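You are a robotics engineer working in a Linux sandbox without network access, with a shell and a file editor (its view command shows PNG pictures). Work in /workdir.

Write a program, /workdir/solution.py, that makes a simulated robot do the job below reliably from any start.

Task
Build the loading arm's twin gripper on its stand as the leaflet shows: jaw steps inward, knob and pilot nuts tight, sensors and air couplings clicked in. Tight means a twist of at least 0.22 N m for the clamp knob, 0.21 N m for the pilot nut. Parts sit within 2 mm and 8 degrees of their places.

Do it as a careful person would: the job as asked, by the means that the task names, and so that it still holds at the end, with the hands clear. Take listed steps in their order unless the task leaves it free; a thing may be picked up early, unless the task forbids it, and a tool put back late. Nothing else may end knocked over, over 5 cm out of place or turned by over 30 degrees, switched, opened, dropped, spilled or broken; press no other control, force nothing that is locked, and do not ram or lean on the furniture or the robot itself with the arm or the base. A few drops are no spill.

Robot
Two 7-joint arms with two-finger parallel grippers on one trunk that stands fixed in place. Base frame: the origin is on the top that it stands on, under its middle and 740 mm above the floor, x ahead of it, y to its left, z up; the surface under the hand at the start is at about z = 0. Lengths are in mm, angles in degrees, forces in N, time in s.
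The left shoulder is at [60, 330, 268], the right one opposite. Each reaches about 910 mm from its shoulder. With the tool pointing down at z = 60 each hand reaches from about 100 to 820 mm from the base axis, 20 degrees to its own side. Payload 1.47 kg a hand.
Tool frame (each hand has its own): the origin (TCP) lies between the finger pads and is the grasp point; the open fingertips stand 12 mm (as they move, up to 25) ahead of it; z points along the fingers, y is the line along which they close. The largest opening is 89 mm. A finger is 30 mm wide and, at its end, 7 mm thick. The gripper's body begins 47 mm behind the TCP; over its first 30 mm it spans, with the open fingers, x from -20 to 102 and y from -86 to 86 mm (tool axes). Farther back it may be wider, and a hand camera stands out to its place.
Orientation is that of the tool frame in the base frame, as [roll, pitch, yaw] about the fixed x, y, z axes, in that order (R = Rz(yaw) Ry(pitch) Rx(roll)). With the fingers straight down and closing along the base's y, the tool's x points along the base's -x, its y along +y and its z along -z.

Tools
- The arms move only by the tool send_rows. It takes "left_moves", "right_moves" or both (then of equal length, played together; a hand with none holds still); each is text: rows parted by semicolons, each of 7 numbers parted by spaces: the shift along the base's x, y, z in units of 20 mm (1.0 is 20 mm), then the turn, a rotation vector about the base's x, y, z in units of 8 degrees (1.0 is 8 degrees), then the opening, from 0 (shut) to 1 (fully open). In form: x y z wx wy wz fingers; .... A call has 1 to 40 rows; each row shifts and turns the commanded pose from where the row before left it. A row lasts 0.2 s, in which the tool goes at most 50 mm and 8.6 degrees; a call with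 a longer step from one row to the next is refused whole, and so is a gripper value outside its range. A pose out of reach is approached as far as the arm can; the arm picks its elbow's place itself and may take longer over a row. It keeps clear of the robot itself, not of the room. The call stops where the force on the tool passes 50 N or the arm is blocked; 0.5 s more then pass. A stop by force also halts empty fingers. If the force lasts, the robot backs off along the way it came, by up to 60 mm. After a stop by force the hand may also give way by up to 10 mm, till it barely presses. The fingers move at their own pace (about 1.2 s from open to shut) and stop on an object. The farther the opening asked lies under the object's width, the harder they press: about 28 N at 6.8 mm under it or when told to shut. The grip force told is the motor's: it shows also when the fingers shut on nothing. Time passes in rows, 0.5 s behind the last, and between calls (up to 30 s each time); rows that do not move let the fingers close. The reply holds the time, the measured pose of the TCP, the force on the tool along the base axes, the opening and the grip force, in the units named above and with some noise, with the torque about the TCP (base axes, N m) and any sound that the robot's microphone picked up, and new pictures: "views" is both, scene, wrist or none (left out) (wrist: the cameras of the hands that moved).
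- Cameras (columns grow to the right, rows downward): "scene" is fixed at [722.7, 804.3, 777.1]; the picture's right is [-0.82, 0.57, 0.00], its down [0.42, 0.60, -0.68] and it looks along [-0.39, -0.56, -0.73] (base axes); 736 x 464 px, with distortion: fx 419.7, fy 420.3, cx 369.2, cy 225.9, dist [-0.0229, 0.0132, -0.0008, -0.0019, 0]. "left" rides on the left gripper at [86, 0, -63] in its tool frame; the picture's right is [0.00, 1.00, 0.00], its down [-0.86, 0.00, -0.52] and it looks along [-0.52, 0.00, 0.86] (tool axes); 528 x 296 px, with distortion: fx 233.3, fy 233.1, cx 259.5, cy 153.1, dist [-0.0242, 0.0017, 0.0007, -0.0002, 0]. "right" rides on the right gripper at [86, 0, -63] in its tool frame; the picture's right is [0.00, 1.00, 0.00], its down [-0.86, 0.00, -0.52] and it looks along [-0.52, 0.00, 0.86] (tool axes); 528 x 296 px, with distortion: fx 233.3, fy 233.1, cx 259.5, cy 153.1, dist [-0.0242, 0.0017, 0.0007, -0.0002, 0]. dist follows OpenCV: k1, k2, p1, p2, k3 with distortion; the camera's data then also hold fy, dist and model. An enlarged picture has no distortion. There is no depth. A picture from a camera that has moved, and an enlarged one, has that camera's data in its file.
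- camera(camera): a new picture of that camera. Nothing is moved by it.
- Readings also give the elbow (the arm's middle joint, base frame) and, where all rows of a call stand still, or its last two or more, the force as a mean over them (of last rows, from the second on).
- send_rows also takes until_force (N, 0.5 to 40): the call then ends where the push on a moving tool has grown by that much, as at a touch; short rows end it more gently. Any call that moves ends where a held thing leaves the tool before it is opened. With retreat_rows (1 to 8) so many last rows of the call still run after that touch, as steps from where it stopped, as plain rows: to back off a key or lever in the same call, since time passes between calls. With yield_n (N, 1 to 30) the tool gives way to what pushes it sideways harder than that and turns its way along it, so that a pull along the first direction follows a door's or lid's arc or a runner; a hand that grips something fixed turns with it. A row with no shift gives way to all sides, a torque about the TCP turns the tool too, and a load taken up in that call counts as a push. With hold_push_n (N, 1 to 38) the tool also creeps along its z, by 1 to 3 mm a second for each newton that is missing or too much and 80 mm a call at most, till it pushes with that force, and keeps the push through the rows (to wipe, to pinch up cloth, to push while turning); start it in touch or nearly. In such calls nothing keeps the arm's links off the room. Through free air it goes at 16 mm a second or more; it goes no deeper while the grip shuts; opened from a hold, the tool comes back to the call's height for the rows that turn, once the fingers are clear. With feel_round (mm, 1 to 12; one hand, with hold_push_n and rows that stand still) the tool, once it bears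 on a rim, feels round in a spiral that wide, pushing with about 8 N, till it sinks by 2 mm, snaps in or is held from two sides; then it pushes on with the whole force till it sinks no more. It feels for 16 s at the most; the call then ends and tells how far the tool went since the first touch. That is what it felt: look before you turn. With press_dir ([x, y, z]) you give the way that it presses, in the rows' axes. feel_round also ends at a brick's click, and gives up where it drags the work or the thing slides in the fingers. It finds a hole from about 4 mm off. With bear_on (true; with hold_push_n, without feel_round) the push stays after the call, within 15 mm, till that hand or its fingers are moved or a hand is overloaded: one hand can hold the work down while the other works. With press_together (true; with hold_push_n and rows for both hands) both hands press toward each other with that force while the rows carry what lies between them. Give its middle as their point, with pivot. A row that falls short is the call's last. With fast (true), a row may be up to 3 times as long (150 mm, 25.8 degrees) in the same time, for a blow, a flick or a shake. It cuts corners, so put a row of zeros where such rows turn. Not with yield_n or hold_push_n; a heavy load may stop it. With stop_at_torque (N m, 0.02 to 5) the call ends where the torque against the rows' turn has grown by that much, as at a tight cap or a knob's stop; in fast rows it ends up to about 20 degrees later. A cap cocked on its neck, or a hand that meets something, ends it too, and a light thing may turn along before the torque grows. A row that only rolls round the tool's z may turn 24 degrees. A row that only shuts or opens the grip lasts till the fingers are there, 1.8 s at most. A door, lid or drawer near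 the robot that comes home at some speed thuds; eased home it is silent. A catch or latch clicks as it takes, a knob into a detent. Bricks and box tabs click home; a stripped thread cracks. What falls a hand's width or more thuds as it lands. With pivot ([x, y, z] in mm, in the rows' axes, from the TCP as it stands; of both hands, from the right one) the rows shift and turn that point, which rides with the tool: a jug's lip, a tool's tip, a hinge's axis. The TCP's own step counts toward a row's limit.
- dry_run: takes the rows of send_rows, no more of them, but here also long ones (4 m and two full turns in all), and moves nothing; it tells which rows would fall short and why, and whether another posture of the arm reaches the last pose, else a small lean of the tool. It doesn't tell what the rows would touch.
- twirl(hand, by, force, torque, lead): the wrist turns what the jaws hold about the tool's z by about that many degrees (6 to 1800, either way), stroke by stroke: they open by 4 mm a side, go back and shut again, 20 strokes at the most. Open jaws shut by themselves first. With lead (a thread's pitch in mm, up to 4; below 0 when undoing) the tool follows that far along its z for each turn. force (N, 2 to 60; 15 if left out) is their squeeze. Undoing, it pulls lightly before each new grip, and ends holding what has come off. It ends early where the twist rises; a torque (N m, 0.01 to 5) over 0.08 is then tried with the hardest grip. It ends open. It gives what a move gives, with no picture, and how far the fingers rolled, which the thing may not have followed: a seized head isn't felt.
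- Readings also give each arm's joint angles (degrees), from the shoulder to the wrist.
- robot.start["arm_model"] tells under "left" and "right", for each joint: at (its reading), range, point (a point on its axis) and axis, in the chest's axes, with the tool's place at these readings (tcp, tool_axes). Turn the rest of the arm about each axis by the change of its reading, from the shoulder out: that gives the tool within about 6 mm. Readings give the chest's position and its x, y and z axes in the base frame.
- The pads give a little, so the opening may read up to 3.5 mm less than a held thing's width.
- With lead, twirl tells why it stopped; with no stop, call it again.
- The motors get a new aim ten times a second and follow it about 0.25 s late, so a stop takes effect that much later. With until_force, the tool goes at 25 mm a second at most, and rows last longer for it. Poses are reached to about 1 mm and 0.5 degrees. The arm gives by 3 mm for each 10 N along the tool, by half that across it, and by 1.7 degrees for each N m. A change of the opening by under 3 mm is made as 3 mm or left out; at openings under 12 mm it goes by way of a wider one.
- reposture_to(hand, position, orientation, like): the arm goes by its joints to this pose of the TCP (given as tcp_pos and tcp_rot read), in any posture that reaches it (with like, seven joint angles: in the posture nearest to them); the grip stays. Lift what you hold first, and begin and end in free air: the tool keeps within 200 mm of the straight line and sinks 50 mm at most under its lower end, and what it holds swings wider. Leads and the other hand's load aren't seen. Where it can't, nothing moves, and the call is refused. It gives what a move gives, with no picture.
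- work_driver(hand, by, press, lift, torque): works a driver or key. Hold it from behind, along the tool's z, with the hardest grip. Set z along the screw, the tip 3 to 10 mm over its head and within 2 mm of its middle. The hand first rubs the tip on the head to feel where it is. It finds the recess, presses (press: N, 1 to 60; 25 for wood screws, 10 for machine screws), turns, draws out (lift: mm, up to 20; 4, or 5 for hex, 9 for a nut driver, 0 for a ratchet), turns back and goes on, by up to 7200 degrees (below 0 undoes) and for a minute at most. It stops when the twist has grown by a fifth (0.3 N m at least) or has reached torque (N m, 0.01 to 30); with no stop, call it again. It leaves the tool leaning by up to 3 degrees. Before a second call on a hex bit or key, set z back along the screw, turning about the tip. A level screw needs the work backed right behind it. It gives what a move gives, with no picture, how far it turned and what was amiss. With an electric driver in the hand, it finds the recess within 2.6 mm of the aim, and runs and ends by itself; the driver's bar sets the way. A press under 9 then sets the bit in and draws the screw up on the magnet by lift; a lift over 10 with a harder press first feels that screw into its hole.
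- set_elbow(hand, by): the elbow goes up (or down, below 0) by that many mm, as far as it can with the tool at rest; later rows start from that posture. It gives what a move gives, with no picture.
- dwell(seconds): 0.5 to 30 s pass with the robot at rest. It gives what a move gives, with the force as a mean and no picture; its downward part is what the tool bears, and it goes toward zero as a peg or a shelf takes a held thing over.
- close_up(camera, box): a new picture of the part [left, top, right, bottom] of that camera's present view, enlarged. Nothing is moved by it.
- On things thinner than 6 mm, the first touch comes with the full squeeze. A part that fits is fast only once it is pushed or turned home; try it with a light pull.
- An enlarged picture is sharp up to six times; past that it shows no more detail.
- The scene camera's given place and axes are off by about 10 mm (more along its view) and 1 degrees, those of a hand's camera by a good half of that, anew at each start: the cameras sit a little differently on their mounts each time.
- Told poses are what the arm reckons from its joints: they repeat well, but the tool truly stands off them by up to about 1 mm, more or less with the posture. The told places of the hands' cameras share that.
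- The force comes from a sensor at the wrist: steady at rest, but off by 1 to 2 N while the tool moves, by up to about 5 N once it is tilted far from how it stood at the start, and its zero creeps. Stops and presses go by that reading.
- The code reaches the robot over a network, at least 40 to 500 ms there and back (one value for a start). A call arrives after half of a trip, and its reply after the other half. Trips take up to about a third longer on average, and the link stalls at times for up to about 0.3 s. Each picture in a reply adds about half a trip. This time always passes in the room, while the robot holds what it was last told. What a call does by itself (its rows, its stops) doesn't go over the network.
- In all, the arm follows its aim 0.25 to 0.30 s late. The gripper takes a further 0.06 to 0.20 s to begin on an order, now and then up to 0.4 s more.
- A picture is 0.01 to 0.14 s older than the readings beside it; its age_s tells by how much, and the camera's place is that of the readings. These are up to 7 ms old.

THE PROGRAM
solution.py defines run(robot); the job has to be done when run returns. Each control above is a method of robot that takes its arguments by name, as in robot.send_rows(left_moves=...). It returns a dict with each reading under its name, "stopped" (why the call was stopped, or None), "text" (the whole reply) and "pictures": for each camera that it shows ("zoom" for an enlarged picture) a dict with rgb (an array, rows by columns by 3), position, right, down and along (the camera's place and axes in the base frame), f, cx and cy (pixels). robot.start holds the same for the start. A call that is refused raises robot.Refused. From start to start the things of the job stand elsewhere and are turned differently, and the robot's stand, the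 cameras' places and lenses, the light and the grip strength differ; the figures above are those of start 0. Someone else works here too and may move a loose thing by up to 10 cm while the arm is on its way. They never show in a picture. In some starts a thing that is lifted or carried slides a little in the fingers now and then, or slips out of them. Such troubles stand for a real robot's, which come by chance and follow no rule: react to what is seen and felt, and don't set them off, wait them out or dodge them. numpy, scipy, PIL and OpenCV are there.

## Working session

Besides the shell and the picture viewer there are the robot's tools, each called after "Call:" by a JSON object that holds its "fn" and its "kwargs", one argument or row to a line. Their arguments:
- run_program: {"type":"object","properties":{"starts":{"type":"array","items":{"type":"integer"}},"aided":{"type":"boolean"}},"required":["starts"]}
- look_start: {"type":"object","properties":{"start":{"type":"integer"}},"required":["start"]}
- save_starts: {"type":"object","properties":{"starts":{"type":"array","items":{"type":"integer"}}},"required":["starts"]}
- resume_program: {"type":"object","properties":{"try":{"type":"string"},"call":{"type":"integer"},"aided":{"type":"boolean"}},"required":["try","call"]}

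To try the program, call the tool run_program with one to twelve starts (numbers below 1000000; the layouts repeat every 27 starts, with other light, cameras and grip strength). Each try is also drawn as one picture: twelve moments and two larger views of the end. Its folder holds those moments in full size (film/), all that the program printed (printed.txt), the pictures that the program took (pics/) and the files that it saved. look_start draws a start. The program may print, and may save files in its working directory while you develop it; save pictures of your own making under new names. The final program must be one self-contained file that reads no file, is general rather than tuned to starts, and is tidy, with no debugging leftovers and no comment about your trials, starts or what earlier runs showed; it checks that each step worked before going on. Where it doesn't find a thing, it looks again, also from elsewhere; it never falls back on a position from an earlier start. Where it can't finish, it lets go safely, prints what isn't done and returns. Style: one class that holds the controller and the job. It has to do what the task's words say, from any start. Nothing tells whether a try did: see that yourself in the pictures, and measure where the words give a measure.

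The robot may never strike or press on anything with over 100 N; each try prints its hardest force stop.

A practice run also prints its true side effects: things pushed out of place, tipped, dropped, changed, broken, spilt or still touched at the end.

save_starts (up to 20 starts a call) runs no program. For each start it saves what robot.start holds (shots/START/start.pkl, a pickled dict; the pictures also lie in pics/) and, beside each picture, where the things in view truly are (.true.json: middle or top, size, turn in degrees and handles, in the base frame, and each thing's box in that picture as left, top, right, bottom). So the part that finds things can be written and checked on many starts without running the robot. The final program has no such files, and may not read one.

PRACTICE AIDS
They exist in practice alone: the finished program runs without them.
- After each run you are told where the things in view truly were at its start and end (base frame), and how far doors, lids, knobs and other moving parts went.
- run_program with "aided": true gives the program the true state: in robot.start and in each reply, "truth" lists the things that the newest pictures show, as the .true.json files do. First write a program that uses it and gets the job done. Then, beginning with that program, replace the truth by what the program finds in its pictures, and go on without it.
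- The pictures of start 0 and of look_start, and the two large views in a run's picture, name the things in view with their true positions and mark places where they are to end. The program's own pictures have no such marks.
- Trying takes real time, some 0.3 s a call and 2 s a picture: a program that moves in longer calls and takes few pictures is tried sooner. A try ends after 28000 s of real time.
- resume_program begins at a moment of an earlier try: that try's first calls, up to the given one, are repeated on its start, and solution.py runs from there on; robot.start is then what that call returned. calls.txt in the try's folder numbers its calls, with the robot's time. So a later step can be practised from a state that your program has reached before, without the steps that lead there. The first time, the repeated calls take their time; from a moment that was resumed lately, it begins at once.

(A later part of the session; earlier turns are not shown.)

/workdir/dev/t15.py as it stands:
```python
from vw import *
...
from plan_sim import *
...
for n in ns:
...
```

```bash
cd /workdir; cat src/f_plan.py; sed -n 1,330p src/m_controller.py
```

```text
# ---------------------------------------------------------------- the leaflet's steps and the ways to hold a part

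# Each part and its seat in the stand's frame, in the leaflet's order.
STEPS = ([('bar', frame(z=BAR_SEAT)), ('knob', frame(z=BAR_TOP))]
         + [('body', frame(rod, 0, BAR_TOP)) for rod in RODS]
         + [('piston', frame(rod, 0, 52.2)) for rod in RODS]
         + [('jaw', frame(rod, 0, 65.5, yaw=slot) @ frame(25.15)) for rod in RODS for slot in SLOTS]
         + [('cover', frame(rod, 0, 75.8)) for rod in RODS]
         + [('nut', frame(rod, 0, 100)) for rod in RODS]
         + [('coupling', frame(x, -SOCKET_Y, 30)) for x in (-SOCKET_X, SOCKET_X)]
         + [('sensor', frame(x, SOCKET_Y, 30)) for x in (-SOCKET_X, SOCKET_X)])
SCREWS, PLUGS = ('knob', 'nut'), ('coupling', 'sensor')

# How far over its seat a part first meets what guides it, and how far the tool may lean there.
ENTRY = {'bar': 28, 'knob': 16, 'body': 74, 'piston': 62, 'jaw': 10, 'cover': 38, 'nut': 14,
         'coupling': 10, 'sensor': 10}
SEAT_LEAN = {'bar': 12, 'coupling': 42, 'sensor': 42}
STANDOFF = 62.0             # the height from which a hand looks at a part before it takes it
HOVER = 22.0                # and over the entry, from which it looks at the seat

# Where the pads can take a part: the point between them, the tool's turn there, the width, and what it costs.
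ACROSS, ALONG, UPRIGHT = frame(roll=180), frame(roll=180, yaw=90), frame(roll=90)
HOLDS = {
    'bar': [((0, 0, 12), ACROSS, 58, 0)] + [((x, 0, 6), frame(roll=180 + skew), 58 + bool(skew), 25 + 2 * abs(skew))
                                            for x in (-31, 31) for skew in (0, -10, 10, -17, 17)],
    'knob': [((0, 0, 21), ACROSS, 35, 0), ((0, 0, 16), UPRIGHT, 32, 40)],
    'body': [((0, 7, 27), ALONG, 58, 0)],
    'piston': [((0, 0, 36), ACROSS, 16, 0), ((0, 0, 11), ACROSS, 21, 20), ((0, 0, 22.5), UPRIGHT, 45, 40)],
    'jaw': [((8, 0, 21.5), ACROSS, 12, 0), ((0, 0, 6.5), ALONG, 26, 20), ((10, 0, 14.4), UPRIGHT, 29, 40)]
    + [((0, 0, 6.5), frame(roll=180, yaw=side * skew), width, 45)
       for skew, width in ((18, 19), (36, 25), (54, 28), (72, 28)) for side in (-1, 1)],
    'cover': [((0, 0, 19), ACROSS, 26, 0), ((0, 0, 2.3), ACROSS, 48, 20)],
    'nut': [((0, 0, 12), ACROSS, 27, 0), ((0, 0, 11), UPRIGHT, 22, 40)],
    'coupling': [((0, 0, 28), ACROSS, 13, 0), ((0, 0, 12.5), ACROSS, 16, 30), ((0, 0, 19), UPRIGHT, 38, 40)],
    'sensor': [((0, 0, 32), ACROSS, 13, 0), ((0, 0, 12), ACROSS, 16, 30), ((0, 0, 21.8), UPRIGHT, 44, 40)],
}
# Where that point can lie on a pad: across it, back from its tip, and what that costs.
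PAD_SPOTS = [(0, 9, 0), (0, 5.5, 6), (0, 4, 12)] + [
    (side * across, depth, cost) for side in (-1, 1) for across, depth, cost in ((9, 6, 10), (11, 4, 16), (12, 3, 26))]


def spins(kind):
    """The turns about its own axis that leave a part as it is."""
    count = {'bar': 1, 'jaw': 1, 'body': 3}.get(kind, 24)
    return np.array([frame(yaw=360 * i / count) for i in range(count)])


@functools.lru_cache(maxsize=None)
def grips(kind):
    """The ways to hold a kind of part: the tool's pose in the part's frame, the width and a cost."""
    found, boxes = [], bounds(MODELS[kind], frame())
    is_round = len(spins(kind)) > 3
    for point, closing, width, hold_cost in HOLDS[kind]:
        angles = (0, 5) if is_round and closing is UPRIGHT else range(0, 360, 10)
        flips = (0,) if is_round and closing is ACROSS else (0, 180)
        tip, bulk = fingertip(width), hand_balls(width)[hand_balls(width)[:, 3] > 1]
        pads = [(x, side * (width / 2 + 1), tip - z) for x in range(-15, 16, 3) for z in range(0, 38, 3)
                for side in (-1, 1)]
        for flip, angle, (across, depth, cost) in itertools.product(flips, angles, PAD_SPOTS):
            if kind in SCREWS and closing is ACROSS and across and not angle:
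                continue
            pose = frame(*point) @ closing @ frame(pitch=angle, yaw=flip) @ frame(across, 0, depth - tip)
            if ((distances(boxes, place(pose, bulk[:, :3])) - bulk[:, 3]).min() > 0
                    and not within(MODELS[kind], place(pose, pads)).any()):
                found.append(dict(pose=pose, width=width, cost=hold_cost + cost))
    return found


@functools.lru_cache(maxsize=None)
def part_points(kind):
    """Points spread through a part, to keep it clear of other things."""
    return np.vstack([place(solid['pose'], list(itertools.product(*(
        np.linspace(low, high, int((high - low) / 18) + 2) for low, high in zip(solid['low'], solid['high'])))))
        for solid in MODELS[kind] if solid['colour']])


def stance(hand, tool, width, rise, boxes, slants):
    """The cost of coming down to a pose, the opening to do it with and the pose to start from; or None."""
    closed = hand_balls(width)
    if (place(tool, closed[:, :3])[:, 2] - 1.25 * closed[:, 3]).min() < 0.9:
        return None
    found = posture(hand, tool)
    if found is None:
        return None
    options, strain = [], (found[0][6] / 70) ** 2 + (found[0][4] / 40) ** 2
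    for slack, cost in ((10, 0), (5, 8)):
        balls = np.vstack([closed, hand_balls(width + slack)])
        below = min(clearance(hand, tool, balls, boxes), 7)
        for slant in slants if below > 0.7 else ():
            way = rise * (UP + slant * np.cross(UP, tool[:3, 1]))
            room = min(below, *(clearance(hand, frame(*share * way) @ tool, balls, boxes) for share in (0.25, 0.5, 1)))
            if room > 0.7:
                options.append(dict(tool=tool, over=frame(*way) @ tool, opening=width + slack,
                                    cost=cost + strain + 4 * (7 - room) + 15 * abs(slant)))
            if room > min(below - 1, 4):
                break
        if options and options[-1]['cost'] < strain + 12:
            break
    return min(options, key=lambda option: option['cost'], default=None)


def stances(hand, kind, pose, boxes, rise, steepest=66, bias=lambda tool: 0, slants=(0,)):
    """How a hand can stand at a part: the least cost for each grip, and a function that ranks a grip's stances."""
    tools = pose @ spins(kind) @ np.array([grip['pose'] for grip in grips(kind)])[:, None]
    lean = np.degrees(np.arccos(np.clip(-tools[..., 2, 2], -1, 1)))
    askew = np.degrees(np.arcsin(np.minimum(np.abs(tools[..., 2, 1]), 1)))
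    least = np.where((lean <= steepest) & (askew < (30 if kind == 'bar' else 8)), lean ** 2 / 100 + askew, np.inf)

    @functools.lru_cache(maxsize=None)
    def ranked(number):
        options = []
        for tool, cost in zip(tools[number], least[number]):
            found = cost < np.inf and stance(hand, tool, grips(kind)[number]['width'], rise, boxes, slants)
            if found:
                options.append(dict(found, cost=cost + found['cost'] + bias(tool)))
        return sorted(options, key=lambda option: option['cost'])

    return least.min(1), ranked


def cheapest(kind, start, end):
    """The best grip for taking a part from one set of stances to another, with its stances; or None."""
    costs = np.array([grip['cost'] for grip in grips(kind)])
    floor, found = costs + start[0] + end[0], []
    for number in np.argsort(floor):
        if len(found) == 5 or floor[number] >= min([np.inf] + [plan['cost'] for plan in found]):
            break
        if start[1](number) and end[1](number):
            take, puts = start[1](number)[0], end[1](number)
            found.append(dict(grip=number, take=take, puts=puts, cost=costs[number] + take['cost'] + puts[0]['cost']))
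    return min(found, key=lambda plan: plan['cost'], default=None)


# ---------------------------------------------------------------- the controller and the job

BIG_THINGS = {'bar': 'blue', 'rack': 'white', 'rest': 'wood'}
TWIST = 0.3                 # N m, with a margin over what counts as tight
LEAD = 2.6                  # mm a turn
FEWEST_TURNS = 3.5          # a thread that is tight sooner is crossed
ARM_GIVE = 0.15             # mm for each newton across the tool


class Setback(Exception):
    """A step did not go as planned."""


class GripperBuilder:
    """Drives the two arms and builds the twin gripper."""

    def __init__(self, robot):
        self.robot = robot
        self.readings = dict(robot.start)
        self.start_pictures = robot.start['pictures']
        self.aim = {hand: self.tool(hand) for hand in HANDS}    # the commanded poses
        self.arrivals = dict.fromkeys(HANDS, 1)                 # how many readings each aim rests on
        self.opening = dict.fromkeys(HANDS, FULL_OPENING)
        self.mounts = {}                                        # the cameras' measured places on the tools
        self.bench = self.stand = self.leaflet = None
        self.main, self.side = HANDS                            # the assembling and the helping hand
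        self.hand = self.main                                   # the hand that is at work
        self.things = []                                        # what lies on the bench
        self.built = []                                         # the steps that are done
        self.held = None
        self.lost = []                                          # places round which something has to be sought
        self.searches = []                                      # the searches of the bench that a step has left
        self.shunned = []                                       # hands and tool poses that have failed
        self.random = np.random.default_rng(0)

    # ------------------------------------------------------------ moving

    def call(self, control, **arguments):
        try:
            reply = getattr(self.robot, control)(**arguments)
        except self.robot.Refused as refusal:
            raise Setback(f'{control} was refused: {refusal}') from refusal
        self.readings.update(reply)
        return reply

    def tool(self, hand=None):
        hand = hand or self.hand
        return frame(*self.readings[f'{hand}_tcp_pos'], *self.readings[f'{hand}_tcp_rot'])

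    def width(self):
        return self.readings[f'{self.hand}_width']

    def force(self):
        return np.array(self.readings[f'{self.hand}_contact_force'])

    def joints(self):
        return self.readings[f'{self.hand}_joint angles']

    def reset_aim(self):
        self.aim[self.hand], self.arrivals[self.hand] = self.tool(), 0

    def follow(self, poses, opening=None, **options):
        """Takes the tool through poses that lie a row apart; tells whether it got to the last."""
        hand = self.hand
        if opening is not None:
            self.opening[hand] = opening
        for first in range(0, len(poses), 40):
            batch = poses[first:first + 40]
            moves = {f'{hand}_moves': rows(self.aim[hand], batch, self.opening[hand])}
            stopped = self.call('send_rows', views='none', **moves, **options)['stopped']
            shift, angle = gap(self.tool(), batch[-1])
            arrived = not stopped and shift < 5 and angle < 3
            if arrived and not options:
                self.arrivals[hand] += 1
                self.aim[hand] = blend(batch[-1], self.tool(), 1 / min(self.arrivals[hand], 4))
            elif arrived and 'hold_push_n' not in options:
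                self.aim[hand] = batch[-1]
            else:
                self.reset_aim()
            self.check_hold()
            if not arrived:
                return False
        return True

    def go(self, goal, stride=40.0, **options):
        return self.follow(line(self.aim[self.hand], goal, stride), **options)

    def rise(self, height):
        """Lifts the tool straight up, gently at first."""
        start = self.aim[self.hand]
        return self.follow([raised(start, min(height, h)) for h in (4, 12, *np.arange(28, height + 16, 16))])

    def set_fingers(self, opening):
        self.follow([self.aim[self.hand]], opening)

    def check_hold(self):
        if self.held and self.width() < self.held['width'] - 5:
            kind, self.held = self.held['kind'], None
            self.lost.append(self.tool()[:3, 3])
            raise Setback(f'the {kind} slipped out of the fingers')

    def assembly(self):
        """The solids of the stand and of what is built on it, in the stand's frame."""
        return MODELS['stand'] + [dict(solid, pose=seat @ solid['pose'])
                                  for kind, seat in self.built for solid in MODELS[kind]]

    def fixtures(self):
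        """Bounding shapes of the robot's trunk, the leaflet, the wall and the stand with all on it."""
        return np.vstack([bounds(TRUNK + arm_base('left') + arm_base('right'), frame()), bounds(WALL, self.bench),
                          bounds(EASEL, self.leaflet), bounds(self.assembly(), self.stand)])

    def obstacles(self, hand, but=None):
        """Bounding shapes of all that a hand and its arm must keep clear of."""
        idle = other(hand)
        tool, elbow = self.tool(idle), np.array(self.readings[f'{idle}_elbow'])
        if idle == self.hand and self.mounts:
            tool = self.resting_poses(idle)[0]
            elbow = posture(idle, tool)[1]
        balls = np.array([(0, 0, -40, 90), (80, 0, -80, 45), (0, 0, -140, 70), (0, 0, -230, 65)], float)
        balls[:, :3] = place(tool, balls[:, :3])
        found = posture(idle, tool)
        balls = np.vstack([balls, arm_balls(idle, elbow, found[2] if found else balls[-1, :3])])
        arm = [post(r, z - r, z + r, 'white', x, y) for x, y, z, r in balls]
        arm.append(post(116, 205, 345, 'white', *SHOULDERS[idle][:2]))
        return np.vstack([bounds(TRUNK + arm, frame()), KEEP_OUT[idle], bounds(WALL, self.bench),
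                          bounds(EASEL, self.leaflet), bounds(self.assembly(), self.stand)]
                         + [thing['boxes'] for thing in self.things if thing is not but])

    def load_balls(self, points, opening=None):
        """The hand, at its present and its next opening, and points of the held part, as balls in the tool's frame."""
        balls = [hand_balls(round(width)) for width in (self.width(), opening or self.width())]
        if self.held:
            balls.append(np.c_[place(self.held['pose'], points), np.zeros(len(points))])
        return np.vstack(balls)

    def meets_itself(self, poses, opening=None):
        """Whether the robot would stop on a way to keep clear of its own body."""
        moves = rows(self.aim[self.hand], poses[::-(len(poses) // 40 + 1)][::-1], opening or self.width())
        return 'would meet' in self.call('dry_run', **{f'{self.hand}_moves': moves})['text']

    def travel(self, goals, opening=None, onward=()):
        """Takes the hand by a free way to the first goal that it can get to and go on from; tells whether it did."""
        hand = self.hand
        bar_known = self.built or self.known('bar') or self.held
        unseen = bounds([block(-2000, 2000, -2000, 2000, -50, 47 if bar_known else 110, 'white')], frame())
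        boxes = np.vstack([self.obstacles(hand), unseen])
        balls = self.load_balls(self.held and part_points(self.held['kind']), opening)
        for goal in goals:
            ways = itertools.islice(routes(hand, self.aim[hand], self.joints()[6], goal, balls, boxes), 0, 12, 4)
            poses = next((way for way in ways if not self.meets_itself([*way, *onward], opening)), None)
            if poses:
                self.arrivals[hand] = 0
                arrived = self.follow(poses, opening)
                self.lift_elbow()
                if arrived:
                    return True
        return False

    def lift_elbow(self):
        """Brings the elbow back over the arm, where the arm's model expects it."""
        if abs(self.joints()[2]) > 25:
            self.call('set_elbow', hand=self.hand, by=250)
            self.reset_aim()

    def unwind(self):
        """Turns the hand's camera away from its own arm, which leaves the wrist free both ways."""
        terms = arm_terms(self.hand, self.tool(), 0)
        goal = arm_pose(self.hand, [terms[0], np.clip(terms[1], 260, 520), max(terms[2], 340), 0, 0, 0])
        angles = Rotation.from_matrix(goal[:3, :3]).as_euler('xyz', degrees=True)
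        self.call('reposture_to', hand=self.hand, position=goal[:3, 3].tolist(), orientation=angles.tolist(),
                  like=posture(self.hand, goal)[0].tolist())
        self.reset_aim()

    def resting_poses(self, hand):
        """Poses that fold an arm up high; first those away from the other arm, the stand and the wall."""
        def merit(pose):
            wall = min(420 - place(inverse(self.bench), pose[:3, 3])[1], 130)
            return 10 * wall + gap(pose, self.bench)[0] + np.linalg.norm(pose[:3, 3] - SHOULDERS[other(hand)])

        return sorted((arm_pose(hand, [bearing, 380, 740, 0, -70, 0]) for bearing in range(-90, 91, 15)),
                      key=merit, reverse=True)

    def park(self):
        if not self.travel(self.resting_poses(self.hand)):
            raise Setback(f'the {self.hand} arm finds no way to rest')

    def use(self, hand):
        """Gets the other arm out of the way and a hand ready to work."""
        if hand != self.hand:
            self.park()
            self.hand = hand
        if hand not in self.mounts:
            self.calibrate()

    # ------------------------------------------------------------ looking

    def look(self, point=None, zoom=1.0, middle=None):
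        """An enlarged picture from the hand's camera, about a point or a pixel."""
        wide, mount = self.start_pictures[self.hand], self.mounts.get(self.hand, CAMERA_MOUNT)
        size = np.array(wide['rgb'].shape[1::-1], float)
        if point is not None:
            local = place(inverse(self.tool() @ mount), point)
            middle = [wide['cx'], wide['cy']] + wide['f'] * local[:2] / max(local[2], 1)
        corner = np.clip((size / 2 if middle is None else middle) - size / zoom / 2, 0, size - size / zoom)
        box = np.r_[corner, corner + size / zoom].tolist()
        picture = self.call('close_up', camera=self.hand, box=box)['pictures']['zoom']
        tool, opening = self.tool(), self.width()
        fingers = bounds(finger_solids(opening) + knuckle_solids(opening), tool)
        return dict(view_of(picture, tool @ mount, fingers), tool=tool, opening=opening)

    def find_stand(self):
        """Finds the stand roughly in the scene's picture; the leaflet stands on its far side."""
        picture = self.start_pictures['scene']
        for _ in range(3):
            for pose in rough_poses([view_of(picture, camera_pose(picture), NOTHING)], 'stand', 'green')[:1]:
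                self.stand = self.bench = pose
                self.leaflet = pose @ frame(y=190)
                self.main, self.side = sorted(HANDS, key=lambda hand: place(inverse(self.bench), SHOULDERS[hand])[1])
                return
            picture = self.call('camera', camera='scene')['pictures']['scene']
        raise Setback('the stand is not in sight')

    def calibrate(self):
        """Measures the camera's place on the hand, and the stand's, from views of the fingers and the stand."""
        outward = heading(self.stand[:3, 3] - SHOULDERS[self.hand])
        fingers, sights = [], []
        for along, yaw, lean in ((0, 0, 15), (-60, -70, 0), (60, -135, -10), (60, 70, 25), (-60, 135, 5)):
            point = place(self.stand, [along, 0, 20])
            if self.travel([vantage(point, outward + yaw * less, lean + more, distance) for less, more, distance
                            in ((1, 0, 230), (1, -lean, 240), (0.8, -lean, 260), (0.5, 20, 260))], FULL_OPENING):
                fingers.append(self.look(zoom=1.7, middle=(260, 235)))
                sights.append(self.look())
        if not sights:
            raise Setback(f'the {self.hand} hand cannot get over the stand')
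        mount = pose_of(np.median([rough_mount(view)[:3, 3] for view in fingers], axis=0), CAMERA_MOUNT[:3, :3])
        views = [dict(view, pose=view['tool'] @ mount) for view in sights]
        stand = big_thing(views, 'stand', lies_about('stand', self.stand), 45)
        if not stand:
            raise Setback('the stand does not look as expected')
        mount, stand, share = calibrated(mount, fingers, sights, stand['pose'])
        if share < 0.3:
            raise Setback(f'the {self.hand} camera cannot be measured')
        self.mounts[self.hand] = mount
        if self.hand == self.main:
            self.stand = stand
            self.bench = min((stand, stand @ frame(yaw=180)), key=lambda pose: gap(pose, self.bench)[1])

    def find_leaflet(self):
        """Measures where the leaflet stands, which the arms must keep clear of."""
        middle, facing = place(self.bench, [0, 260, 110]), heading(self.bench[:, 1])
        for turned in (150, -150, 180, 120, -120, 90, -90):
            if self.travel([vantage(middle, facing + turned, lean, 400) for lean in (-20, -10, 0)], FULL_OPENING):
                view = self.look()
                rough = leaflet_in(with_evidence(view, middle), self.bench)
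                pose, share = fit_pose([view], LEAFLET, rough, [6, 6, 0, 0, 0, 2], [6, 4, 4, 3, 2, 2])
                if share > 0.36:
                    self.leaflet = pose
                    return
        raise Setback('the leaflet is not in sight')

    def on_bench(self, points):
        along, across, _ = place(inverse(self.bench), points).T
        return (along > -600) & (along < 720) & (across > -330) & (across < 440)

    def bench_points(self, spacing):
        """Points all over the free part of the bench."""
        points = place(self.bench, list(itertools.product(
            np.arange(-560, 681, spacing), np.arange(-300, 401, spacing), [10])))
        return points[(distances(self.fixtures(), points).min(0) > 15) & (points[:, 0] > -60)]

    def known(self, kind):
        return [thing for thing in self.things if thing['kind'] == kind]

    def surplus(self, kind):
        """How many more things of a kind are accounted for than there are."""
        return len(self.known(kind)) + [built for built, _ in self.built].count(kind) - COUNTS.get(kind, 1)

    def missing(self):
        return [kind for kind in (*COUNTS, 'rest' if self.built else 'bar') if self.surplus(kind) < 0]

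    def forget(self, things):
        self.things = [thing for thing in self.things if not any(thing is gone for gone in things)]

    def blockers(self):
        return np.vstack([self.fixtures()] + [thing['boxes'] for thing in self.things if thing['kind'] in BIG_THINGS])

    def take_in_big_things(self, views):
        for kind, colour in BIG_THINGS.items():
            if not self.known(kind) and not (kind == 'bar' and self.built):
                for pose in rough_poses(views, kind, colour, self.blockers()):
                    thing = big_thing(views, kind, lies_about(kind, pose), 18, self.blockers())
                    if thing:
                        self.things.append(thing)
                        break

    def take_in(self, view, shown=0.8):
        """Brings the list of loose parts up to date with a view, where it shows them as well as any before."""
        boxes, eye = self.blockers(), view['pose'][:3, 3]
        loose = [thing for thing in self.things if thing['kind'] in COUNTS]
        stale = [thing for thing in loose if shown_share(view, thing['kind'], thing['pose'], boxes) > shown
                 and np.linalg.norm(thing['pose'][:3, 3] - eye) < max(250, 1.1 * thing['range'])]
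        self.forget(stale)
        kept = [thing for thing in self.things if thing['kind'] in COUNTS]
        self.things += [thing for thing in parts_in(view, boxes, kept, self.on_bench) if thing['shown'] > 0.75]
        for old in stale:
            if not overlaps(old, np.vstack([NOTHING] + [thing['boxes'] for thing in self.things])):
                again = examined(view, old['kind'], slid(view, old['kind'], old['pose'], 5, True)[1], boxes)
                if convincing(again, expected=True):
                    self.things.append(again)
        for kind in COUNTS:
            odd = [thing for thing in self.known(kind) if not lies_as_usual(kind, thing['pose'])]
            self.forget(sorted(odd, key=lambda thing: thing.get('edges', 1))[:max(self.surplus(kind), 0)])

    def search(self, points, farthest=560, stops=9):
        """Looks over points of the bench from as few poses as will show them, and takes in what it sees."""
        hand, boxes = self.hand, self.obstacles(self.hand)
        ring = ((260, 280, 0, 0), (260, 280, 25, 0), (400, 280, 18, 0), (520, 260, 18, 0), (620, 260, 30, 0),
                (700, 280, 45, 0), (300, 260, 10, 90), (300, 260, 10, -90))
        poses = [arm_pose(hand, [bearing + self.random.uniform(-8, 8), radius, height, 0, -lean, roll])
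                 for bearing in range(-140, 141, 20) for radius, height, lean, roll in ring]
        poses += [vantage(point, heading(point - SHOULDERS[hand]) + self.random.uniform(-130, 130),
                          self.random.uniform(-5, 20), self.random.uniform(0.6, 0.8) * farthest)
                  for point in self.random.choice(points, 60)]
        poses = [pose for pose in poses if clearance(hand, pose, hand_balls(FULL_OPENING), boxes) > 25]
        covers = np.array([in_sight(pose, points, farthest, boxes) for pose in poses]).reshape(-1, len(points))
        views = []
        while len(views) < 2 * stops and len(poses) and covers.sum(1).max() > len(points) / 120:
            best = np.argmax(covers.sum(1) / [1200 + gap(pose, self.aim[hand])[0] for pose in poses])
            if self.travel([poses[best]], FULL_OPENING):
                covers &= ~covers[best]
```

```bash
cd /workdir; sed -n 330,790p src/m_controller.py
```

```text
                covers &= ~covers[best]
                views += [self.look(zoom=1.5, middle=corner) for corner in ((0, 0), (1000, 0))]
            covers[best] = False
        self.take_in_big_things(views)
        for view in views:
            self.take_in(with_evidence(view, boxes=boxes))

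    def search_round(self, point, radius=150):
        points = self.bench_points(25)
        points = points[np.hypot(*(points - point)[:, :2].T) < radius]
        if len(points):
            self.search(points, 400, 3)

    def inspect(self, thing):
        """Looks closely at a thing and its neighbours; returns it as it lies now, or None if it has gone."""
        kind, middle = thing['kind'], place(thing['pose'], MIDDLES[thing['kind']])
        view = self.look(middle, 1.0 if kind == 'bar' else 1.9)
        if kind == 'bar':
            self.forget([thing])
            self.things += filter(None, [big_thing([view], kind, [thing['pose']], 25, self.fixtures())])
        else:
            self.take_in(with_evidence(view, middle, self.blockers()), 0.6)
        near = [found for found in self.known(kind) if found is not thing
                and np.linalg.norm(place(found['pose'], MIDDLES[kind]) - middle) < 12]
        if not near:
            self.lost.append(middle)
        return near[0] if near else None

    # ------------------------------------------------------------ planning

    def bias(self, hand, eager=True):
        """A cost for a stance close to one that has failed and, if eager, for one far from where the hand is."""
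        def cost(tool):
            shift, angle = gap(raised(tool, STANDOFF), self.aim[hand])
            likeness = [gap(tool, failed) for who, failed in self.shunned if who == hand]
            return (eager * (min(shift, 60) / 10 + shift / 100 + min(angle, 30) / 10)
                    + sum(8 + 25 * np.exp(-(turned / 40) ** 2) for away, turned in likeness if away < 40))
        return cost

    def takes(self, hand, thing):
        return stances(hand, thing['kind'], thing['pose'], self.obstacles(hand, thing), STANDOFF,
                       bias=self.bias(hand), slants=(0, 0.6, -0.6))

    def seatings(self, kind, seat):
        return stances(self.main, kind, self.stand @ seat, self.obstacles(self.main), ENTRY[kind] + HOVER,
                       SEAT_LEAN.get(kind, 1), self.bias(self.main, eager=False))

    def free_spots(self, hand, kind):
        """Clear places on the bench that both this hand and the main hand reach well, the best first."""
        points = self.bench_points(30)
        along, across, _ = place(inverse(self.bench), points).T
        room = distances(np.vstack([self.fixtures(), self.obstacles(hand)]), points).min(0)
        room -= np.abs(CORNERS[kind] - MIDDLES[kind]).max()
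        away = {h: np.hypot(*(points - SHOULDERS[h])[:, :2].T) for h in HANDS}
        merit = np.minimum(room, 80) - np.abs(away[self.main] - 420) / 8 - np.maximum(away[hand] - 500, 0) / 4
        merit[(room < 20) | (across < -220) | (np.abs(along) > 480)] = -np.inf
        spots = []
        while len(spots) < 5 and merit.max() > -np.inf:
            spots.append(points[merit.argmax()] * [1, 1, 0])
            merit[np.linalg.norm(points - spots[-1], axis=1) < 70] = -np.inf
        return spots

    def plan_move(self, hand, thing, takes, seatings=None):
        """A plan to lay a thing down in the clear, as near to its usual way as a hand can turn it; or None."""
        kind, boxes, spots = thing['kind'], self.obstacles(hand, thing), self.free_spots(hand, thing['kind'])
        main_boxes = self.obstacles(self.main, thing)
        for roll, pitch in RESTING[kind]:
            plans = []
            for spot, yaw in itertools.product(spots, range(0, period(kind, roll, pitch), 30)):
                goal = rested(kind, frame(0, 0, 0, roll, pitch, yaw)[:3, :3], spot)
                plan = cheapest(kind, takes, stances(hand, kind, goal, boxes, STANDOFF))
                onward = dict(cost=0)
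                if plan and seatings and lies_as_usual(kind, goal):
                    onward = cheapest(kind, stances(self.main, kind, goal, main_boxes, STANDOFF), seatings)
                if plan and onward:
                    plans.append(dict(plan, hand=hand, thing=thing, goal=goal, cost=plan['cost'] + onward['cost']))
                if len(plans) > 8:
                    break
            if plans:
                return min(plans, key=lambda plan: plan['cost'])
        return None

    def plan_for(self, kind, seat):
        """The best plan to take a part to its seat or, failing that, to a better place; or None."""
        seatings, things = self.seatings(kind, seat), self.known(kind)
        takes = [self.takes(self.main, thing) for thing in things]
        plans = [dict(plan, hand=self.main, thing=thing, goal=None) for thing, take in zip(things, takes)
                 for plan in [cheapest(kind, take, seatings)] if plan]
        for hand in (self.hand, other(self.hand)):
            for thing in things:
                if min([np.inf] + [plan['cost'] - 45 * (plan['goal'] is not None) for plan in plans]) > 90:
                    plan = self.plan_move(hand, thing, self.takes(hand, thing), seatings)
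                    plans += [dict(plan, cost=plan['cost'] + 20)] if plan else []
        return min(plans, key=lambda plan: plan['cost'], default=None)

    def plan_room(self, kind):
        """A plan to move a neighbour away from a part that cannot be taken; or None."""
        for thing in self.known(kind):
            for near in self.things:
                if near is not thing and near['kind'] in COUNTS and gap(near['pose'], thing['pose'])[0] < 75:
                    for hand in (self.hand, other(self.hand)):
                        plan = self.plan_move(hand, near, self.takes(hand, near))
                        if plan:
                            return plan
        return None

    def choose(self, kind, seat):
        """A plan for getting a part; while there is none, the hands take turns at searching the bench."""
        while True:
            while self.lost and self.missing():
                self.search_round(self.lost.pop())
            self.lost.clear()
            plan = self.plan_for(kind, seat) or self.plan_room(kind)
            if plan:
                return plan
            if not self.searches:
                raise Setback(f'no {kind} is found that can be taken')
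            hand, farthest = self.searches.pop(0)
            self.use(hand)
            self.search(self.bench_points(40), farthest)

    # ------------------------------------------------------------ handling

    def approach(self, plan):
        """Brings a hand over a part and suits the plan to how it is seen to lie; returns the plan, or None."""
        self.use(plan['hand'])
        for _ in range(3):
            take = plan['take']
            there = any(self.travel([take['over']], opening, [take['tool']])
                        for opening in (FULL_OPENING, take['opening']))
            thing = there and self.inspect(plan['thing'])
            takes = thing and self.takes(self.hand, thing)[1](plan['grip'])
            if not takes:
                break
            plan = dict(plan, thing=thing, take=takes[0])
            if np.less(gap(takes[0]['over'], self.tool()), (15, 25)).all():
                return plan
        self.shunned.append((self.hand, plan['take']['tool']))
        return None

    def fetch(self, kind, seat):
        """Gets a part into the main hand, held so that it can go to its seat; returns the stances there."""
        for _ in range(10):
            plan = self.approach(self.choose(kind, seat))
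            if plan:
                self.grasp(plan)
                if plan['goal'] is None:
                    return plan['puts']
                self.put_down(plan['puts'])
        raise Setback(f'no {kind} can be got')

    def grasp(self, plan):
        """Comes down round a part, shuts the fingers on it and lifts it."""
        thing, tool = plan['thing'], plan['take']['tool']
        kind, grip = thing['kind'], grips(thing['kind'])[plan['grip']]
        self.shunned.append((self.hand, tool))
        over = blend(plan['take']['over'], tool, 0.13)
        self.follow(line(self.aim[self.hand], over) + [over] * 4, plan['take']['opening'])
        self.go(tool, 5, until_force=7)
        if gap(self.tool(), tool)[0] > 2.5:
            raise Setback(f'the fingers do not get round the {kind}')
        self.set_fingers(0)
        narrowest = grip['width'] if plan['goal'] is None else min(hold[2] for hold in HOLDS[kind])
        if not narrowest - 4 < self.width() < grip['width'] + 2.5:
            raise Setback(f'the {kind} is not between the pads as planned')
        self.shunned.pop()
        self.forget([thing])
        missed = place(inverse(self.tool()), tool[:3, 3]) * [1, 0, 1]
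        self.held = dict(kind=kind, grip=plan['grip'], width=self.width(), origin=thing['pose'],
                         pose=frame(*missed) @ inverse(grip['pose']))
        self.lift_clear((plan['take']['over'] - tool)[:2, 3] / STANDOFF)

    def lift_clear(self, slant):
        """Lifts the held part off its place, drawing it away from whatever stands close to it."""
        start, boxes = self.aim[self.hand], self.obstacles(self.hand)
        balls = self.load_balls(CORNERS[self.held['kind']])

        def way(shift):
            return [frame(*shift * min(height / 2 - 1, 1) + slant * height, height) @ start
                    for height in (2, 3, 4, 10, 18, 28, 42, 56, 68)]

        def merit(shift):
            rooms = [clearance(self.hand, pose, balls, boxes) for pose in way(shift)[1:]]
            return np.minimum(rooms, 3).sum() - np.hypot(*shift) / 8

        shifts = [np.array(polar(length, angle)) for length in (4, 9, 16) for angle in range(0, 360, 45)]
        self.follow(way(max([np.zeros(2)] + shifts, key=merit)))

    def let_go(self, opening, height):
        self.held = None
        self.set_fingers(opening)
        self.rise(height)

    def put_down(self, puts):
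        """Sets the held part on the bench, by the first of some stances that can be got to."""
        for put in puts[:4]:
            if self.travel([raised(put['over'], 6)], onward=[put['tool']]):
                self.go(raised(put['tool'], 14), 5, until_force=9)
                self.go(raised(put['tool'], -2), 1.2, until_force=4)
                thing = thing_at(self.held['kind'], self.tool() @ self.held['pose'])
                self.things.append(dict(thing, range=np.inf))
                self.let_go(put['opening'], STANDOFF)
                return
        raise Setback(f'the {self.held["kind"]} cannot be set down')

    def see_held(self, view):
        """Measures how the held part sits; returns by how much it has sunk and turned between the pads."""
        kind, pivot = self.held['kind'], frame(z=fingertip(self.width()) - 6)

        def fitted(start, spread):
            def shifted(change):
                return pivot @ nudged(frame(), start + change) @ inverse(pivot) @ self.held['pose']

            sight = view, MODELS[kind], view['fingers'], lambda change: (view['tool'] @ shifted(change), view['pose'])
            change, shares = fit_edges([sight], spread + [2 if kind == 'body' else 0.05], [2.5, 2, 1.5, 1, 1, 0.7])
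            return dict(pose=shifted(change), share=shares[0], slide=np.abs(start + change)[[2, 4]],
                        edges=level_edges(view, MODELS[kind], view['tool'] @ shifted(change), view['fingers']))

        kept = dict(fitted(np.zeros(6), [0.4, 0.2, 0.3, 0.05, 0.3]), slide=np.zeros(2))
        moved = max((fitted(np.array([0, 0, sunk, 0, turned, 0]), [0.15 + abs(turned) / 40, 0.2, 2, 0.05, 3])
                     for sunk in (0, 3.5, 7) for turned in (0, -4, 4, -8, 8, -16, 16, -24, 24, -32, 32)),
                    key=lambda fit: fit['edges'])
        best = moved if moved['edges'] > 1.6 * kept['edges'] + 3 else kept
        self.held['pose'] = best['pose']
        return best['slide'] if best['share'] > 0.27 else np.full(2, np.inf)

    def see_stand(self, view, blockers=NOTHING):
        """The stand's pose as one view shows it, free of the arm's error there."""
        stand, share = fit_pose([view], self.assembly(), self.stand, [1.5, 1.5, 0.7, 0, 0, 0.15],
                                [2.5, 2, 1.5, 1, 1, 0.7], blockers)
        return stand if share > 0.2 and gap(stand, self.stand)[0] < 3 else self.stand

    def line_up(self, seat, puts):
        """Brings the held part over its seat; returns the stance in which it will be seated."""
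        kind = self.held['kind']
        for put in puts[:4]:
            if self.travel([put['over']], onward=[put['tool']]):
                break
        else:
            raise Setback(f'the {kind} cannot be brought over its seat')
        part = self.tool() @ self.held['pose']
        spin = min(spins(kind), key=lambda spin: gap(self.stand @ seat @ spin, part)[1])
        view = self.look((part[:3, 3] + self.stand[:3] @ seat[:, 3]) / 2, 1.0 if kind == 'bar' else 1.4)
        sunk, turned = self.see_held(view)
        stand = self.see_stand(view, bounds(MODELS[kind], view['tool'] @ self.held['pose']))
        tool = stand @ seat @ spin @ inverse(self.held['pose'])
        if sunk or turned:
            room = clearance(self.hand, tool, hand_balls(round(self.width()) + 4), self.obstacles(self.hand))
            if room < 0 or sunk > 3 or turned > (8 if kind == 'bar' else 1.5 if kind in SCREWS + ('jaw',) else 4):
                raise Setback(f'the {kind} has slid in the fingers')
        return dict(put, tool=tool)

    def short_of(self, tool):
        return self.tool()[2, 3] - tool[2, 3]

    def press(self, force, rows=3, **options):
        self.follow([self.aim[self.hand]] * rows, hold_push_n=force, press_dir=[0, 0, -1], **options)

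    def lower(self, tool, force):
        """Lowers the held part over a tool pose till it bears; tells whether it got down to that pose."""
        self.go(raised(tool, -8), 2.5, until_force=force)
        return abs(self.short_of(tool)) < 2.5

    def slide_home(self, kind, tool):
        """Lowers the held part along its guide, feeling for the way or turning a little where it catches."""
        for twist in (0, 0, *{'bar': (0.4, -0.4, 0.9, -0.9), 'body': (2, -2, 4.5, -4.5)}.get(kind, (0,))):
            aim = nudged(tool, np.r_[np.zeros(5), twist])
            self.go(raised(aim, min(self.short_of(tool) + 3, ENTRY[kind] + 6)), 8)
            if self.lower(aim, 12):
                return
            if not twist:
                self.press(12, feel_round=3)
                if self.lower(pose_of(np.r_[self.tool()[:2, 3], tool[2, 3]], tool[:3, :3]), 14):
                    return
        raise Setback(f'the {kind} does not go home')

    def slot_home(self, kind, tool):
        """Lowers the held jaw into its slot, shifting it across where it lands on the rim and along on the pin."""
        axes, shift = (tool @ self.held['pose'])[:3, :2], np.zeros(2)
        trials = [itertools.cycle(step * np.array([1, -1, 0, 2, -2])) for step in (1.0, 0.75)]
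        for _ in range(12):
            aim = frame(*axes @ shift) @ tool
            self.follow([raised(aim, min(self.short_of(tool) + 3, ENTRY[kind] + 5))] * 3)
            if self.lower(aim, 10):
                return
            if self.short_of(tool) < 0:
                break
            on_rim = int(self.short_of(tool) > 8.7)
            shift[on_rim] = next(trials[on_rim])
        raise Setback(f'the {kind} does not go home')

    def screw_home(self, kind, tool):
        """Sets the held part on its thread, turns it back a little, then on till it is tight."""
        self.go(raised(tool, ENTRY[kind] - 5), 1.5, until_force=5)
        if self.short_of(tool) > ENTRY[kind] + 2.5:
            raise Setback(f'the {kind} does not meet its thread')
        terms = arm_terms(self.hand, self.aim[self.hand], self.joints()[6])
        self.follow(sweep(self.hand, terms, np.r_[terms[:5], max(terms[5], 75)]))
        held, self.held, turned = self.held, None, 0.0
        for _ in range(6):
            reply = self.twirl(1800, torque=TWIST, lead=LEAD)
            turned += reply.get('fingers rolled', 0)
            if 'torque asked' in (reply['stopped'] or ''):
                if turned > FEWEST_TURNS * 360:
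                    return
                break
            height = max(ENTRY[kind] - 2 - LEAD * turned / 360, 0)
            self.go(pose_of(raised(tool, height)[:3, 3], self.aim[self.hand][:3, :3]), until_force=6)
        for _ in range(4):
            self.twirl(-1800, lead=-LEAD)
            if self.width() < held['width'] + 3:
                self.held, self.opening[self.hand] = held, 0
                break
        raise Setback(f'the {kind} does not run down its thread and get tight')

    def twirl(self, by, **options):
        reply = self.call('twirl', hand=self.hand, by=by, force=20, **options)
        self.reset_aim()
        self.opening[self.hand] = self.width()
        return reply

    def push_straight(self, force):
        """Pushes down ever harder, making up for the arm's give to the side; tells whether something snapped in."""
        hand, start, rest, drift, snapped = self.hand, self.tool(), self.force(), np.zeros(3), False
        for _ in range(10):
            moves = rows(frame(), [frame(*-drift[:2], -3.5)] * 4, self.opening[hand])
            reply = self.call('send_rows', views='none', **{f'{hand}_moves': moves})
            load, snapped = self.force() - rest, 'snap' in reply['text']
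            if snapped or reply['stopped'] or load[2] > force:
                break
            drift = drift / 2 + self.tool()[:3, 3] - start[:3, 3] - ARM_GIVE * load
        self.reset_aim()
        return snapped

    def click_home(self, kind, tool):
        """Pushes the held plug into its socket till it snaps in; without a snap, a light pull tries it."""
        self.go(raised(tool, -2), 1.5, until_force=8)
        for _ in range(2):
            if self.short_of(tool) > 7.3:
                self.press(12, feel_round=3)
        if self.short_of(tool) > 7.3:
            raise Setback(f'the {kind} does not find its socket')
        held, self.held = self.held, None
        for _ in range(2):
            if self.push_straight(33):
                return
            self.set_fingers(held['width'] + 6)
            self.go(raised(tool, 5))
            self.set_fingers(0)
        if self.go(raised(self.aim[self.hand], 9), 1, until_force=6):
            self.held = held
            raise Setback(f'the {kind} does not click in')

    def seen_height(self, kind, seat):
        """How far over its seat a part is seen to be; None if it is not seen there."""
        view = self.look(place(self.stand @ seat, MIDDLES[kind]), 1.0 if kind == 'bar' else 1.8)
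        stand = self.see_stand(view, bounds(MODELS[kind], self.stand @ seat))
        blockers, fits = np.vstack([bounds(self.assembly(), stand), view['fingers']]), []
        for height in (0, 3.5, 6.5, 9.5, 13):
            pose, share = fit_pose([view], MODELS[kind], stand @ raised(seat, height), [0.3, 0.3, 0.7, 0.5, 0.5, 1.5],
                                   [2, 1.5, 1, 1, 0.7], blockers)
            fits.append((share * level_edges(view, MODELS[kind], pose, blockers) * (1 if height else 1.35), share, height))
        _, share, height = max(fits)
        return height if share > 0.4 else None

    def confirm(self, seat, held, put):
        """Makes sure by sight, or else by feel, that a part has stayed on its seat; takes it back if it stands proud."""
        kind = held['kind']
        height = self.seen_height(kind, seat)
        if height == 0:
            return
        self.go(raised(put['tool'], height or 0), 4, until_force=7)
        self.set_fingers(0)
        if abs(self.width() - held['width']) > 3:
            self.lost.append(put['tool'][:3, 3])
            raise Setback(f'the {kind} is not on its seat')
        self.held = held
        if height or not self.lower(put['tool'], 7):
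            raise Setback(f'the {kind} stands proud of its seat')
        self.let_go(put['opening'], ENTRY[kind] + HOVER + 10)

    def recover(self):
        """Backs out after a setback, and lays down what the hand still holds."""
        if not self.held:
            self.set_fingers(min(max(self.opening[self.hand], self.width() + 8), FULL_OPENING))
        self.rise(max(10, 165 - self.tool()[2, 3]))
        if self.held:
            kind, boxes = self.held['kind'], self.obstacles(self.hand)
            goals = [self.held['origin']] + [pose_of(spot + self.held['origin'][2, 3] * UP, self.held['origin'][:3, :3])
                                             for spot in self.free_spots(self.hand, kind)]
            self.put_down([put for goal in goals
                           for put in stances(self.hand, kind, goal, boxes, STANDOFF)[1](self.held['grip'])[:2]])

    # ------------------------------------------------------------ the job

    def prepare(self):
        """Finds the stand, the leaflet and the parts."""
        self.find_stand()
        for self.hand in (self.main, self.side):
            self.unwind()
        self.use(self.main)
        self.find_leaflet()
        self.search(self.bench_points(40))

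    def fit(self, kind, seat):
        """One step of the leaflet."""
        put = self.line_up(seat, self.fetch(kind, seat))
        held = self.held
        self.shunned.append((self.hand, put['tool']))
        self.go(raised(put['tool'], ENTRY[kind] + 6), 8)
        home = (self.screw_home if kind in SCREWS else self.click_home if kind in PLUGS
                else self.slot_home if kind == 'jaw' else self.slide_home)
        home(kind, put['tool'])
        self.let_go(max(put['opening'], self.width()), ENTRY[kind] + HOVER + 10)
        if kind not in SCREWS + PLUGS:
            self.confirm(seat, held, put)
        self.built.append((kind, seat))
        self.shunned.pop()
        if kind == 'bar':
            self.lost.append(held['origin'][:3, 3])

    def insist(self, step, *arguments):
        """Does a step, backing out and beginning it anew after a setback; tells whether it is done."""
        for attempt in range(6):
            try:
                if attempt:
                    self.recover()
                step(*arguments)
                return True
            except Setback as setback:
                print(f'Setback: {setback}.')
        return False

    def leave(self):
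        if self.held or len(self.built) < len(STEPS):
            self.recover()
        self.park()

    def run(self):
        try:
            if self.insist(self.prepare):
                for kind, seat in STEPS[len(self.built):]:
                    self.searches = [(hand, reach) for reach in (560, 440, 360) for hand in (self.main, self.side)]
                    if not self.insist(self.fit, kind, seat):
                        break
        finally:
            if self.bench is not None:
                self.insist(self.leave)
            undone = [kind for kind, _ in STEPS[len(self.built):]]
            print(f'Not fitted: {", ".join(undone)}.' if undone else 'The twin gripper is built.')


def run(robot):
    GripperBuilder(robot).run()
```

```bash
cd /workdir; cat dev/hook.py; cat mk.sh; cat dev/vw.py; cat dev/t15.py
```

```text
import pickle, time, os, traceback
RESUME=None
STOP=99
SUB=None
TRUE_PRINT=print
class Dev(GripperBuilder):
    n=0;k=0
    def log(s,*a):
        with open('log.txt','a') as f: TRUE_PRINT('%d %.0f'%(s.n,s.readings['t']),*a,file=f)
    def call(s,control,**a):
        r=GripperBuilder.call(s,control,**a);s.n+=1;h=s.hand
        if control=='close_up': s.pic=r['pictures']['zoom'];return r
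        if control=='camera': return r
        if control=='dry_run':
            if 'short' in r['text']: s.log(' . dry',r['text'][:170])
            return r
        extra=[l for l in r['text'].split('\n') if not l.startswith(('left_','right_','t:','chest')) and 'joints allow' not in l]
        extra=[l.replace('the force on the tool changed by as much as was asked; the commanded pose now lies on the row\'s line, as far along as the tool got','force').replace('hand out of reach, approached as far as the arm can','OOR') for l in extra]
        o={k:v for k,v in a.items() if k not in('views','left_moves','right_moves','hand','press_dir','position','orientation','like')}
        mv=a.get(h+'_moves','')
        s.log(' .',control[:5],mv.count(';')+1,o or '',np.round(r[h+'_tcp_pos'],1),'F',r[h+'_contact_force'],'w',r[h+'_width'],'J3 %d J7 %d'%tuple(r[h+'_joint angles'][i] for i in(2,6)),[e for e in extra if not e.startswith('stops so far')] or '')
        return r
    def look(s,*a,**k):
        v=GripperBuilder.look(s,*a,**k);v['n']=s.n;s.last=v
        p=s.pic;pickle.dump(dict(pic=dict(rgb=None,png=cv2.imencode('.png',p['rgb'])[1],f=p['f'],cx=p['cx'],cy=p['cy']),tool=v['tool'],opening=v['opening'],hand=s.hand,mount=s.mounts.get(s.hand,CAMERA_MOUNT),stand=s.stand,leaflet=s.leaflet,built=len(s.built),held=s.held,things=[dict(t) for t in s.things]),open('w%04d.pkl'%s.n,'wb'))
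        return v
    def rel(s,t): return '%s%s y%d t%d e%.2f c%.2f'%(t['kind'],place(inverse(s.stand),t['pose'][:3,3]).round().astype(int),heading((inverse(s.stand)@t['pose'])[:,0]),tilt(t['pose']),t.get('edges',0),t.get('colour',0))
    def calibrate(s):
        GripperBuilder.calibrate(s);s.log('CAL',s.hand,(inverse(CAMERA_MOUNT)@s.mounts[s.hand])[:3,3].round(1),s.stand[:3,3].round(1),heading(s.stand[:,0]).round(2))
    def search(s,p,*a):
        GripperBuilder.search(s,p,*a);s.log('SEARCH',s.hand,len(p),{k:len(s.known(k)) for k in MODELS if s.known(k)})
        if len(p)>300: s.log('   ','; '.join(s.rel(t) for t in s.things))
    def inspect(s,t):
        r=GripperBuilder.inspect(s,t);s.log('INSPECT',s.rel(t),'->',s.rel(r) if r else None);return r
    def grasp(s,p):
        s.log('GRASP',p['hand'],p['thing']['kind'],'move' if p['goal'] is not None else 'direct','cost %d lean %d open %d'%(p['cost'],180-tilt(p['take']['tool']),p['take']['opening']),p['take']['tool'][:3,3].round(1))
        GripperBuilder.grasp(s,p)
    def travel(s,g,*a,**k):
        r=GripperBuilder.travel(s,g,*a,**k)
        if not r: s.log('NOWAY',g[0][:3,3].round())
        return r
    def see_held(s,v):
        p=s.held['pose'];r=GripperBuilder.see_held(s,v);q=s.held['pose'];pv=frame(z=fingertip(s.width())-6);d=inverse(pv)@q@inverse(p)@pv
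        sh=fit_pose([v],MODELS[s.held['kind']],v['tool']@q,[0]*6,[.7])[1]
        s.log('HELD','SLID %s'%r if r.any() else '',d[:3,3].round(1),turn_vector(d[:3,:3]).round(1),'%.2f'%sh);return r
    def find_leaflet(s):
        GripperBuilder.find_leaflet(s);r=inverse(s.bench)@s.leaflet;s.log('LEAFLET',r[:2,3].round(),round(heading(r[:,0]),1))
    def see_stand(s,*a):
        r=GripperBuilder.see_stand(s,*a);s.log('STAND',(r[:3,3]-s.stand[:3,3]).round(2),round(gap(r,s.stand)[1],2));return r
    def line_up(s,*a):
        r=GripperBuilder.line_up(s,*a);s.log('SEAT',r['tool'][:3,3].round(1),'lean %d'%(180-tilt(r['tool'])));return r
    def seen_height(s,*a):
        r=GripperBuilder.seen_height(s,*a);s.log('CHECK',a[0],r);return r
    def fit(s,kind,seat):
        s.log('STEP',len(s.built),kind,'real %d cpu %d'%(time.time()-T0,time.process_time()))
        pickle.dump({k:v for k,v in s.__dict__.items() if k not in('robot','readings','pic','last')},open('state%d.pk'%s.n,'wb'))
        if len(s.built)>=STOP: s.bench=None;raise KeyError
        GripperBuilder.fit(s,kind,seat)
    def prepare(s):
        if RESUME: s.__dict__.update(pickle.load(open(RESUME,'rb')));s.aim={h:s.aim[h] if gap(s.aim[h],s.tool(h))[0]<3 else s.tool(h) for h in HANDS}
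        else: GripperBuilder.prepare(s)
        if SUB: STEPS[:]=[STEPS[i] for i in SUB[s.main]]
def print(*a):
    B.log('PRINT',*a);TRUE_PRINT(B.n,*a)
def run(robot):
    global B,T0
    T0=time.time();np.set_printoptions(precision=2,suppress=True,linewidth=250,legacy='1.25')
    if 'pictures' not in robot.start: robot.start['pictures']={}
    B=Dev(robot)
    try: B.run()
    except KeyError:
        if len(B.built)<STOP: TRUE_PRINT(traceback.format_exc()[-900:])
    except Exception: TRUE_PRINT(traceback.format_exc()[-900:])
    import resource;TRUE_PRINT('built',len(B.built),'t',B.readings['t'],'real',round(time.time()-T0),'MB',resource.getrusage(resource.RUSAGE_SELF).ru_maxrss//1024)
#!/bin/bash
# mk.sh [STOP] [RESUME]
cd /workdir; sed -e "s#^STOP=99#STOP=${1:-99}#" -e "s#^RESUME=None#RESUME=${2:+'$2' or }None#" dev/hook.py > /tmp/hook.py; ./py build.py /tmp/hook.py; cp solution.py /tmp/sol.py; ./py build.py; cp /tmp/sol.py solution.py
import pickle,glob,cv2,numpy as np
from lib import *
np.set_printoptions(precision=2,suppress=True,linewidth=200)
def load(run,pat='*'):
    return [dict(pickle.load(open(f,'rb')),file=f) for f in sorted(glob.glob(f'/workdir/runs/{run}/v??_{pat}.pkl'))]
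def mk(d,lens=None):
    v=view_of(d['pic'],d['tool']@(d.get('mount',CAMERA_MOUNT) if lens is None else CAMERA_MOUNT@lens),bounds(finger_solids(d['opening'])+knuckle_solids(d['opening']),d['tool']));v.update(tool=d['tool'],opening=d['opening']);v['rgb']=d['pic']['rgb'];return v
def bgr(v,sc=1,g=.7):
    im=(255*(v['rgb'][:,:,::-1]/255.)**g).astype(np.uint8)
    return cv2.resize(im,None,fx=sc,fy=sc,interpolation=cv2.INTER_CUBIC) if sc!=1 else im.copy()
def draw(im,v,solids,pose,sc=1,col=(0,255,0),cam=None,block=None):
    cam=v['pose'] if cam is None else cam
    P,_=seen_edges(v,solids,pose,cam,np.zeros((0,16)) if block is None else block)
    for x,y in (pixels(v,place(inverse(cam)@pose,P))+.5)*sc-.5: cv2.circle(im,(int(x*16),int(y*16)),10,col,-1,cv2.LINE_AA,4)
    return im
import json
KIND={'carrier bar':'bar','gripper body':'body','wedge piston':'piston','jaw cover':'cover','stepped jaw':'jaw','clamp knob':'knob','pilot nut':'nut','jaw sensor':'sensor','air coupling':'coupling'}
def truth(n):
    return [(KIND[t['name']],t) for t in json.load(open(f'/workdir/shots/{n%27}/pics/000_scene.true.json'))['things']]
def wl(run,n):
    d=pickle.load(open(f'/workdir/runs/{run}/w{n:04d}.pkl','rb'));d['pic']['rgb']=cv2.imdecode(d['pic']['png'],1)
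    v=mk(d);v['d']=d;return v
def wn(run): return sorted(int(f[-8:-4]) for f in glob.glob(f'/workdir/runs/{run}/w0*.pkl')+glob.glob(f'/workdir/runs/{run}/w1*.pkl'))
def state(run,n): return pickle.load(open(f'/workdir/runs/{run}/state{n}.pk','rb'))
def show(v,things,sc=1,label=True):
    im=bgr(v,sc)
    for t in things:
        p=pixels(v,place(inverse(v['pose']),t['pose'][:3,3]))
        if -50<p[0]<v['image'].shape[1]+50 and -50<p[1]<v['image'].shape[0]+50 and place(inverse(v['pose']),t['pose'][:3,3])[2]>20:
            draw(im,v,MODELS[t['kind']],t['pose'],sc)
            if label: cv2.putText(im,'%s %.2f %.2f'%(t['kind'],t.get('edges',0),t.get('colour',0)),(int(p[0]*sc)-20,int(p[1]*sc)+20),0,.4,(255,0,255),1)
    return im
from vw import *
import resource,tracemalloc
print('start',rss())
run='014_start3';st=state(run,69)
from plan_sim import *
r=F(3);b=B(r);b.__dict__.update({k:st[k] for k in('stand','bench','leaflet','main','side','hand')})
ns=[n for n in wn(run) if n>30];views=[]
for n in ns:
    v=wl(run,n);v.pop('rgb');v.pop('d');views.append(v)
print(len(views),views[0]['image'].shape,rss())
b.take_in_big_things(views);print('big',rss())
for v in views:
    GripperBuilder.take_in(b,with_evidence(v,boxes=b.obstacles(b.hand)));print(rss(),end=' ')
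```

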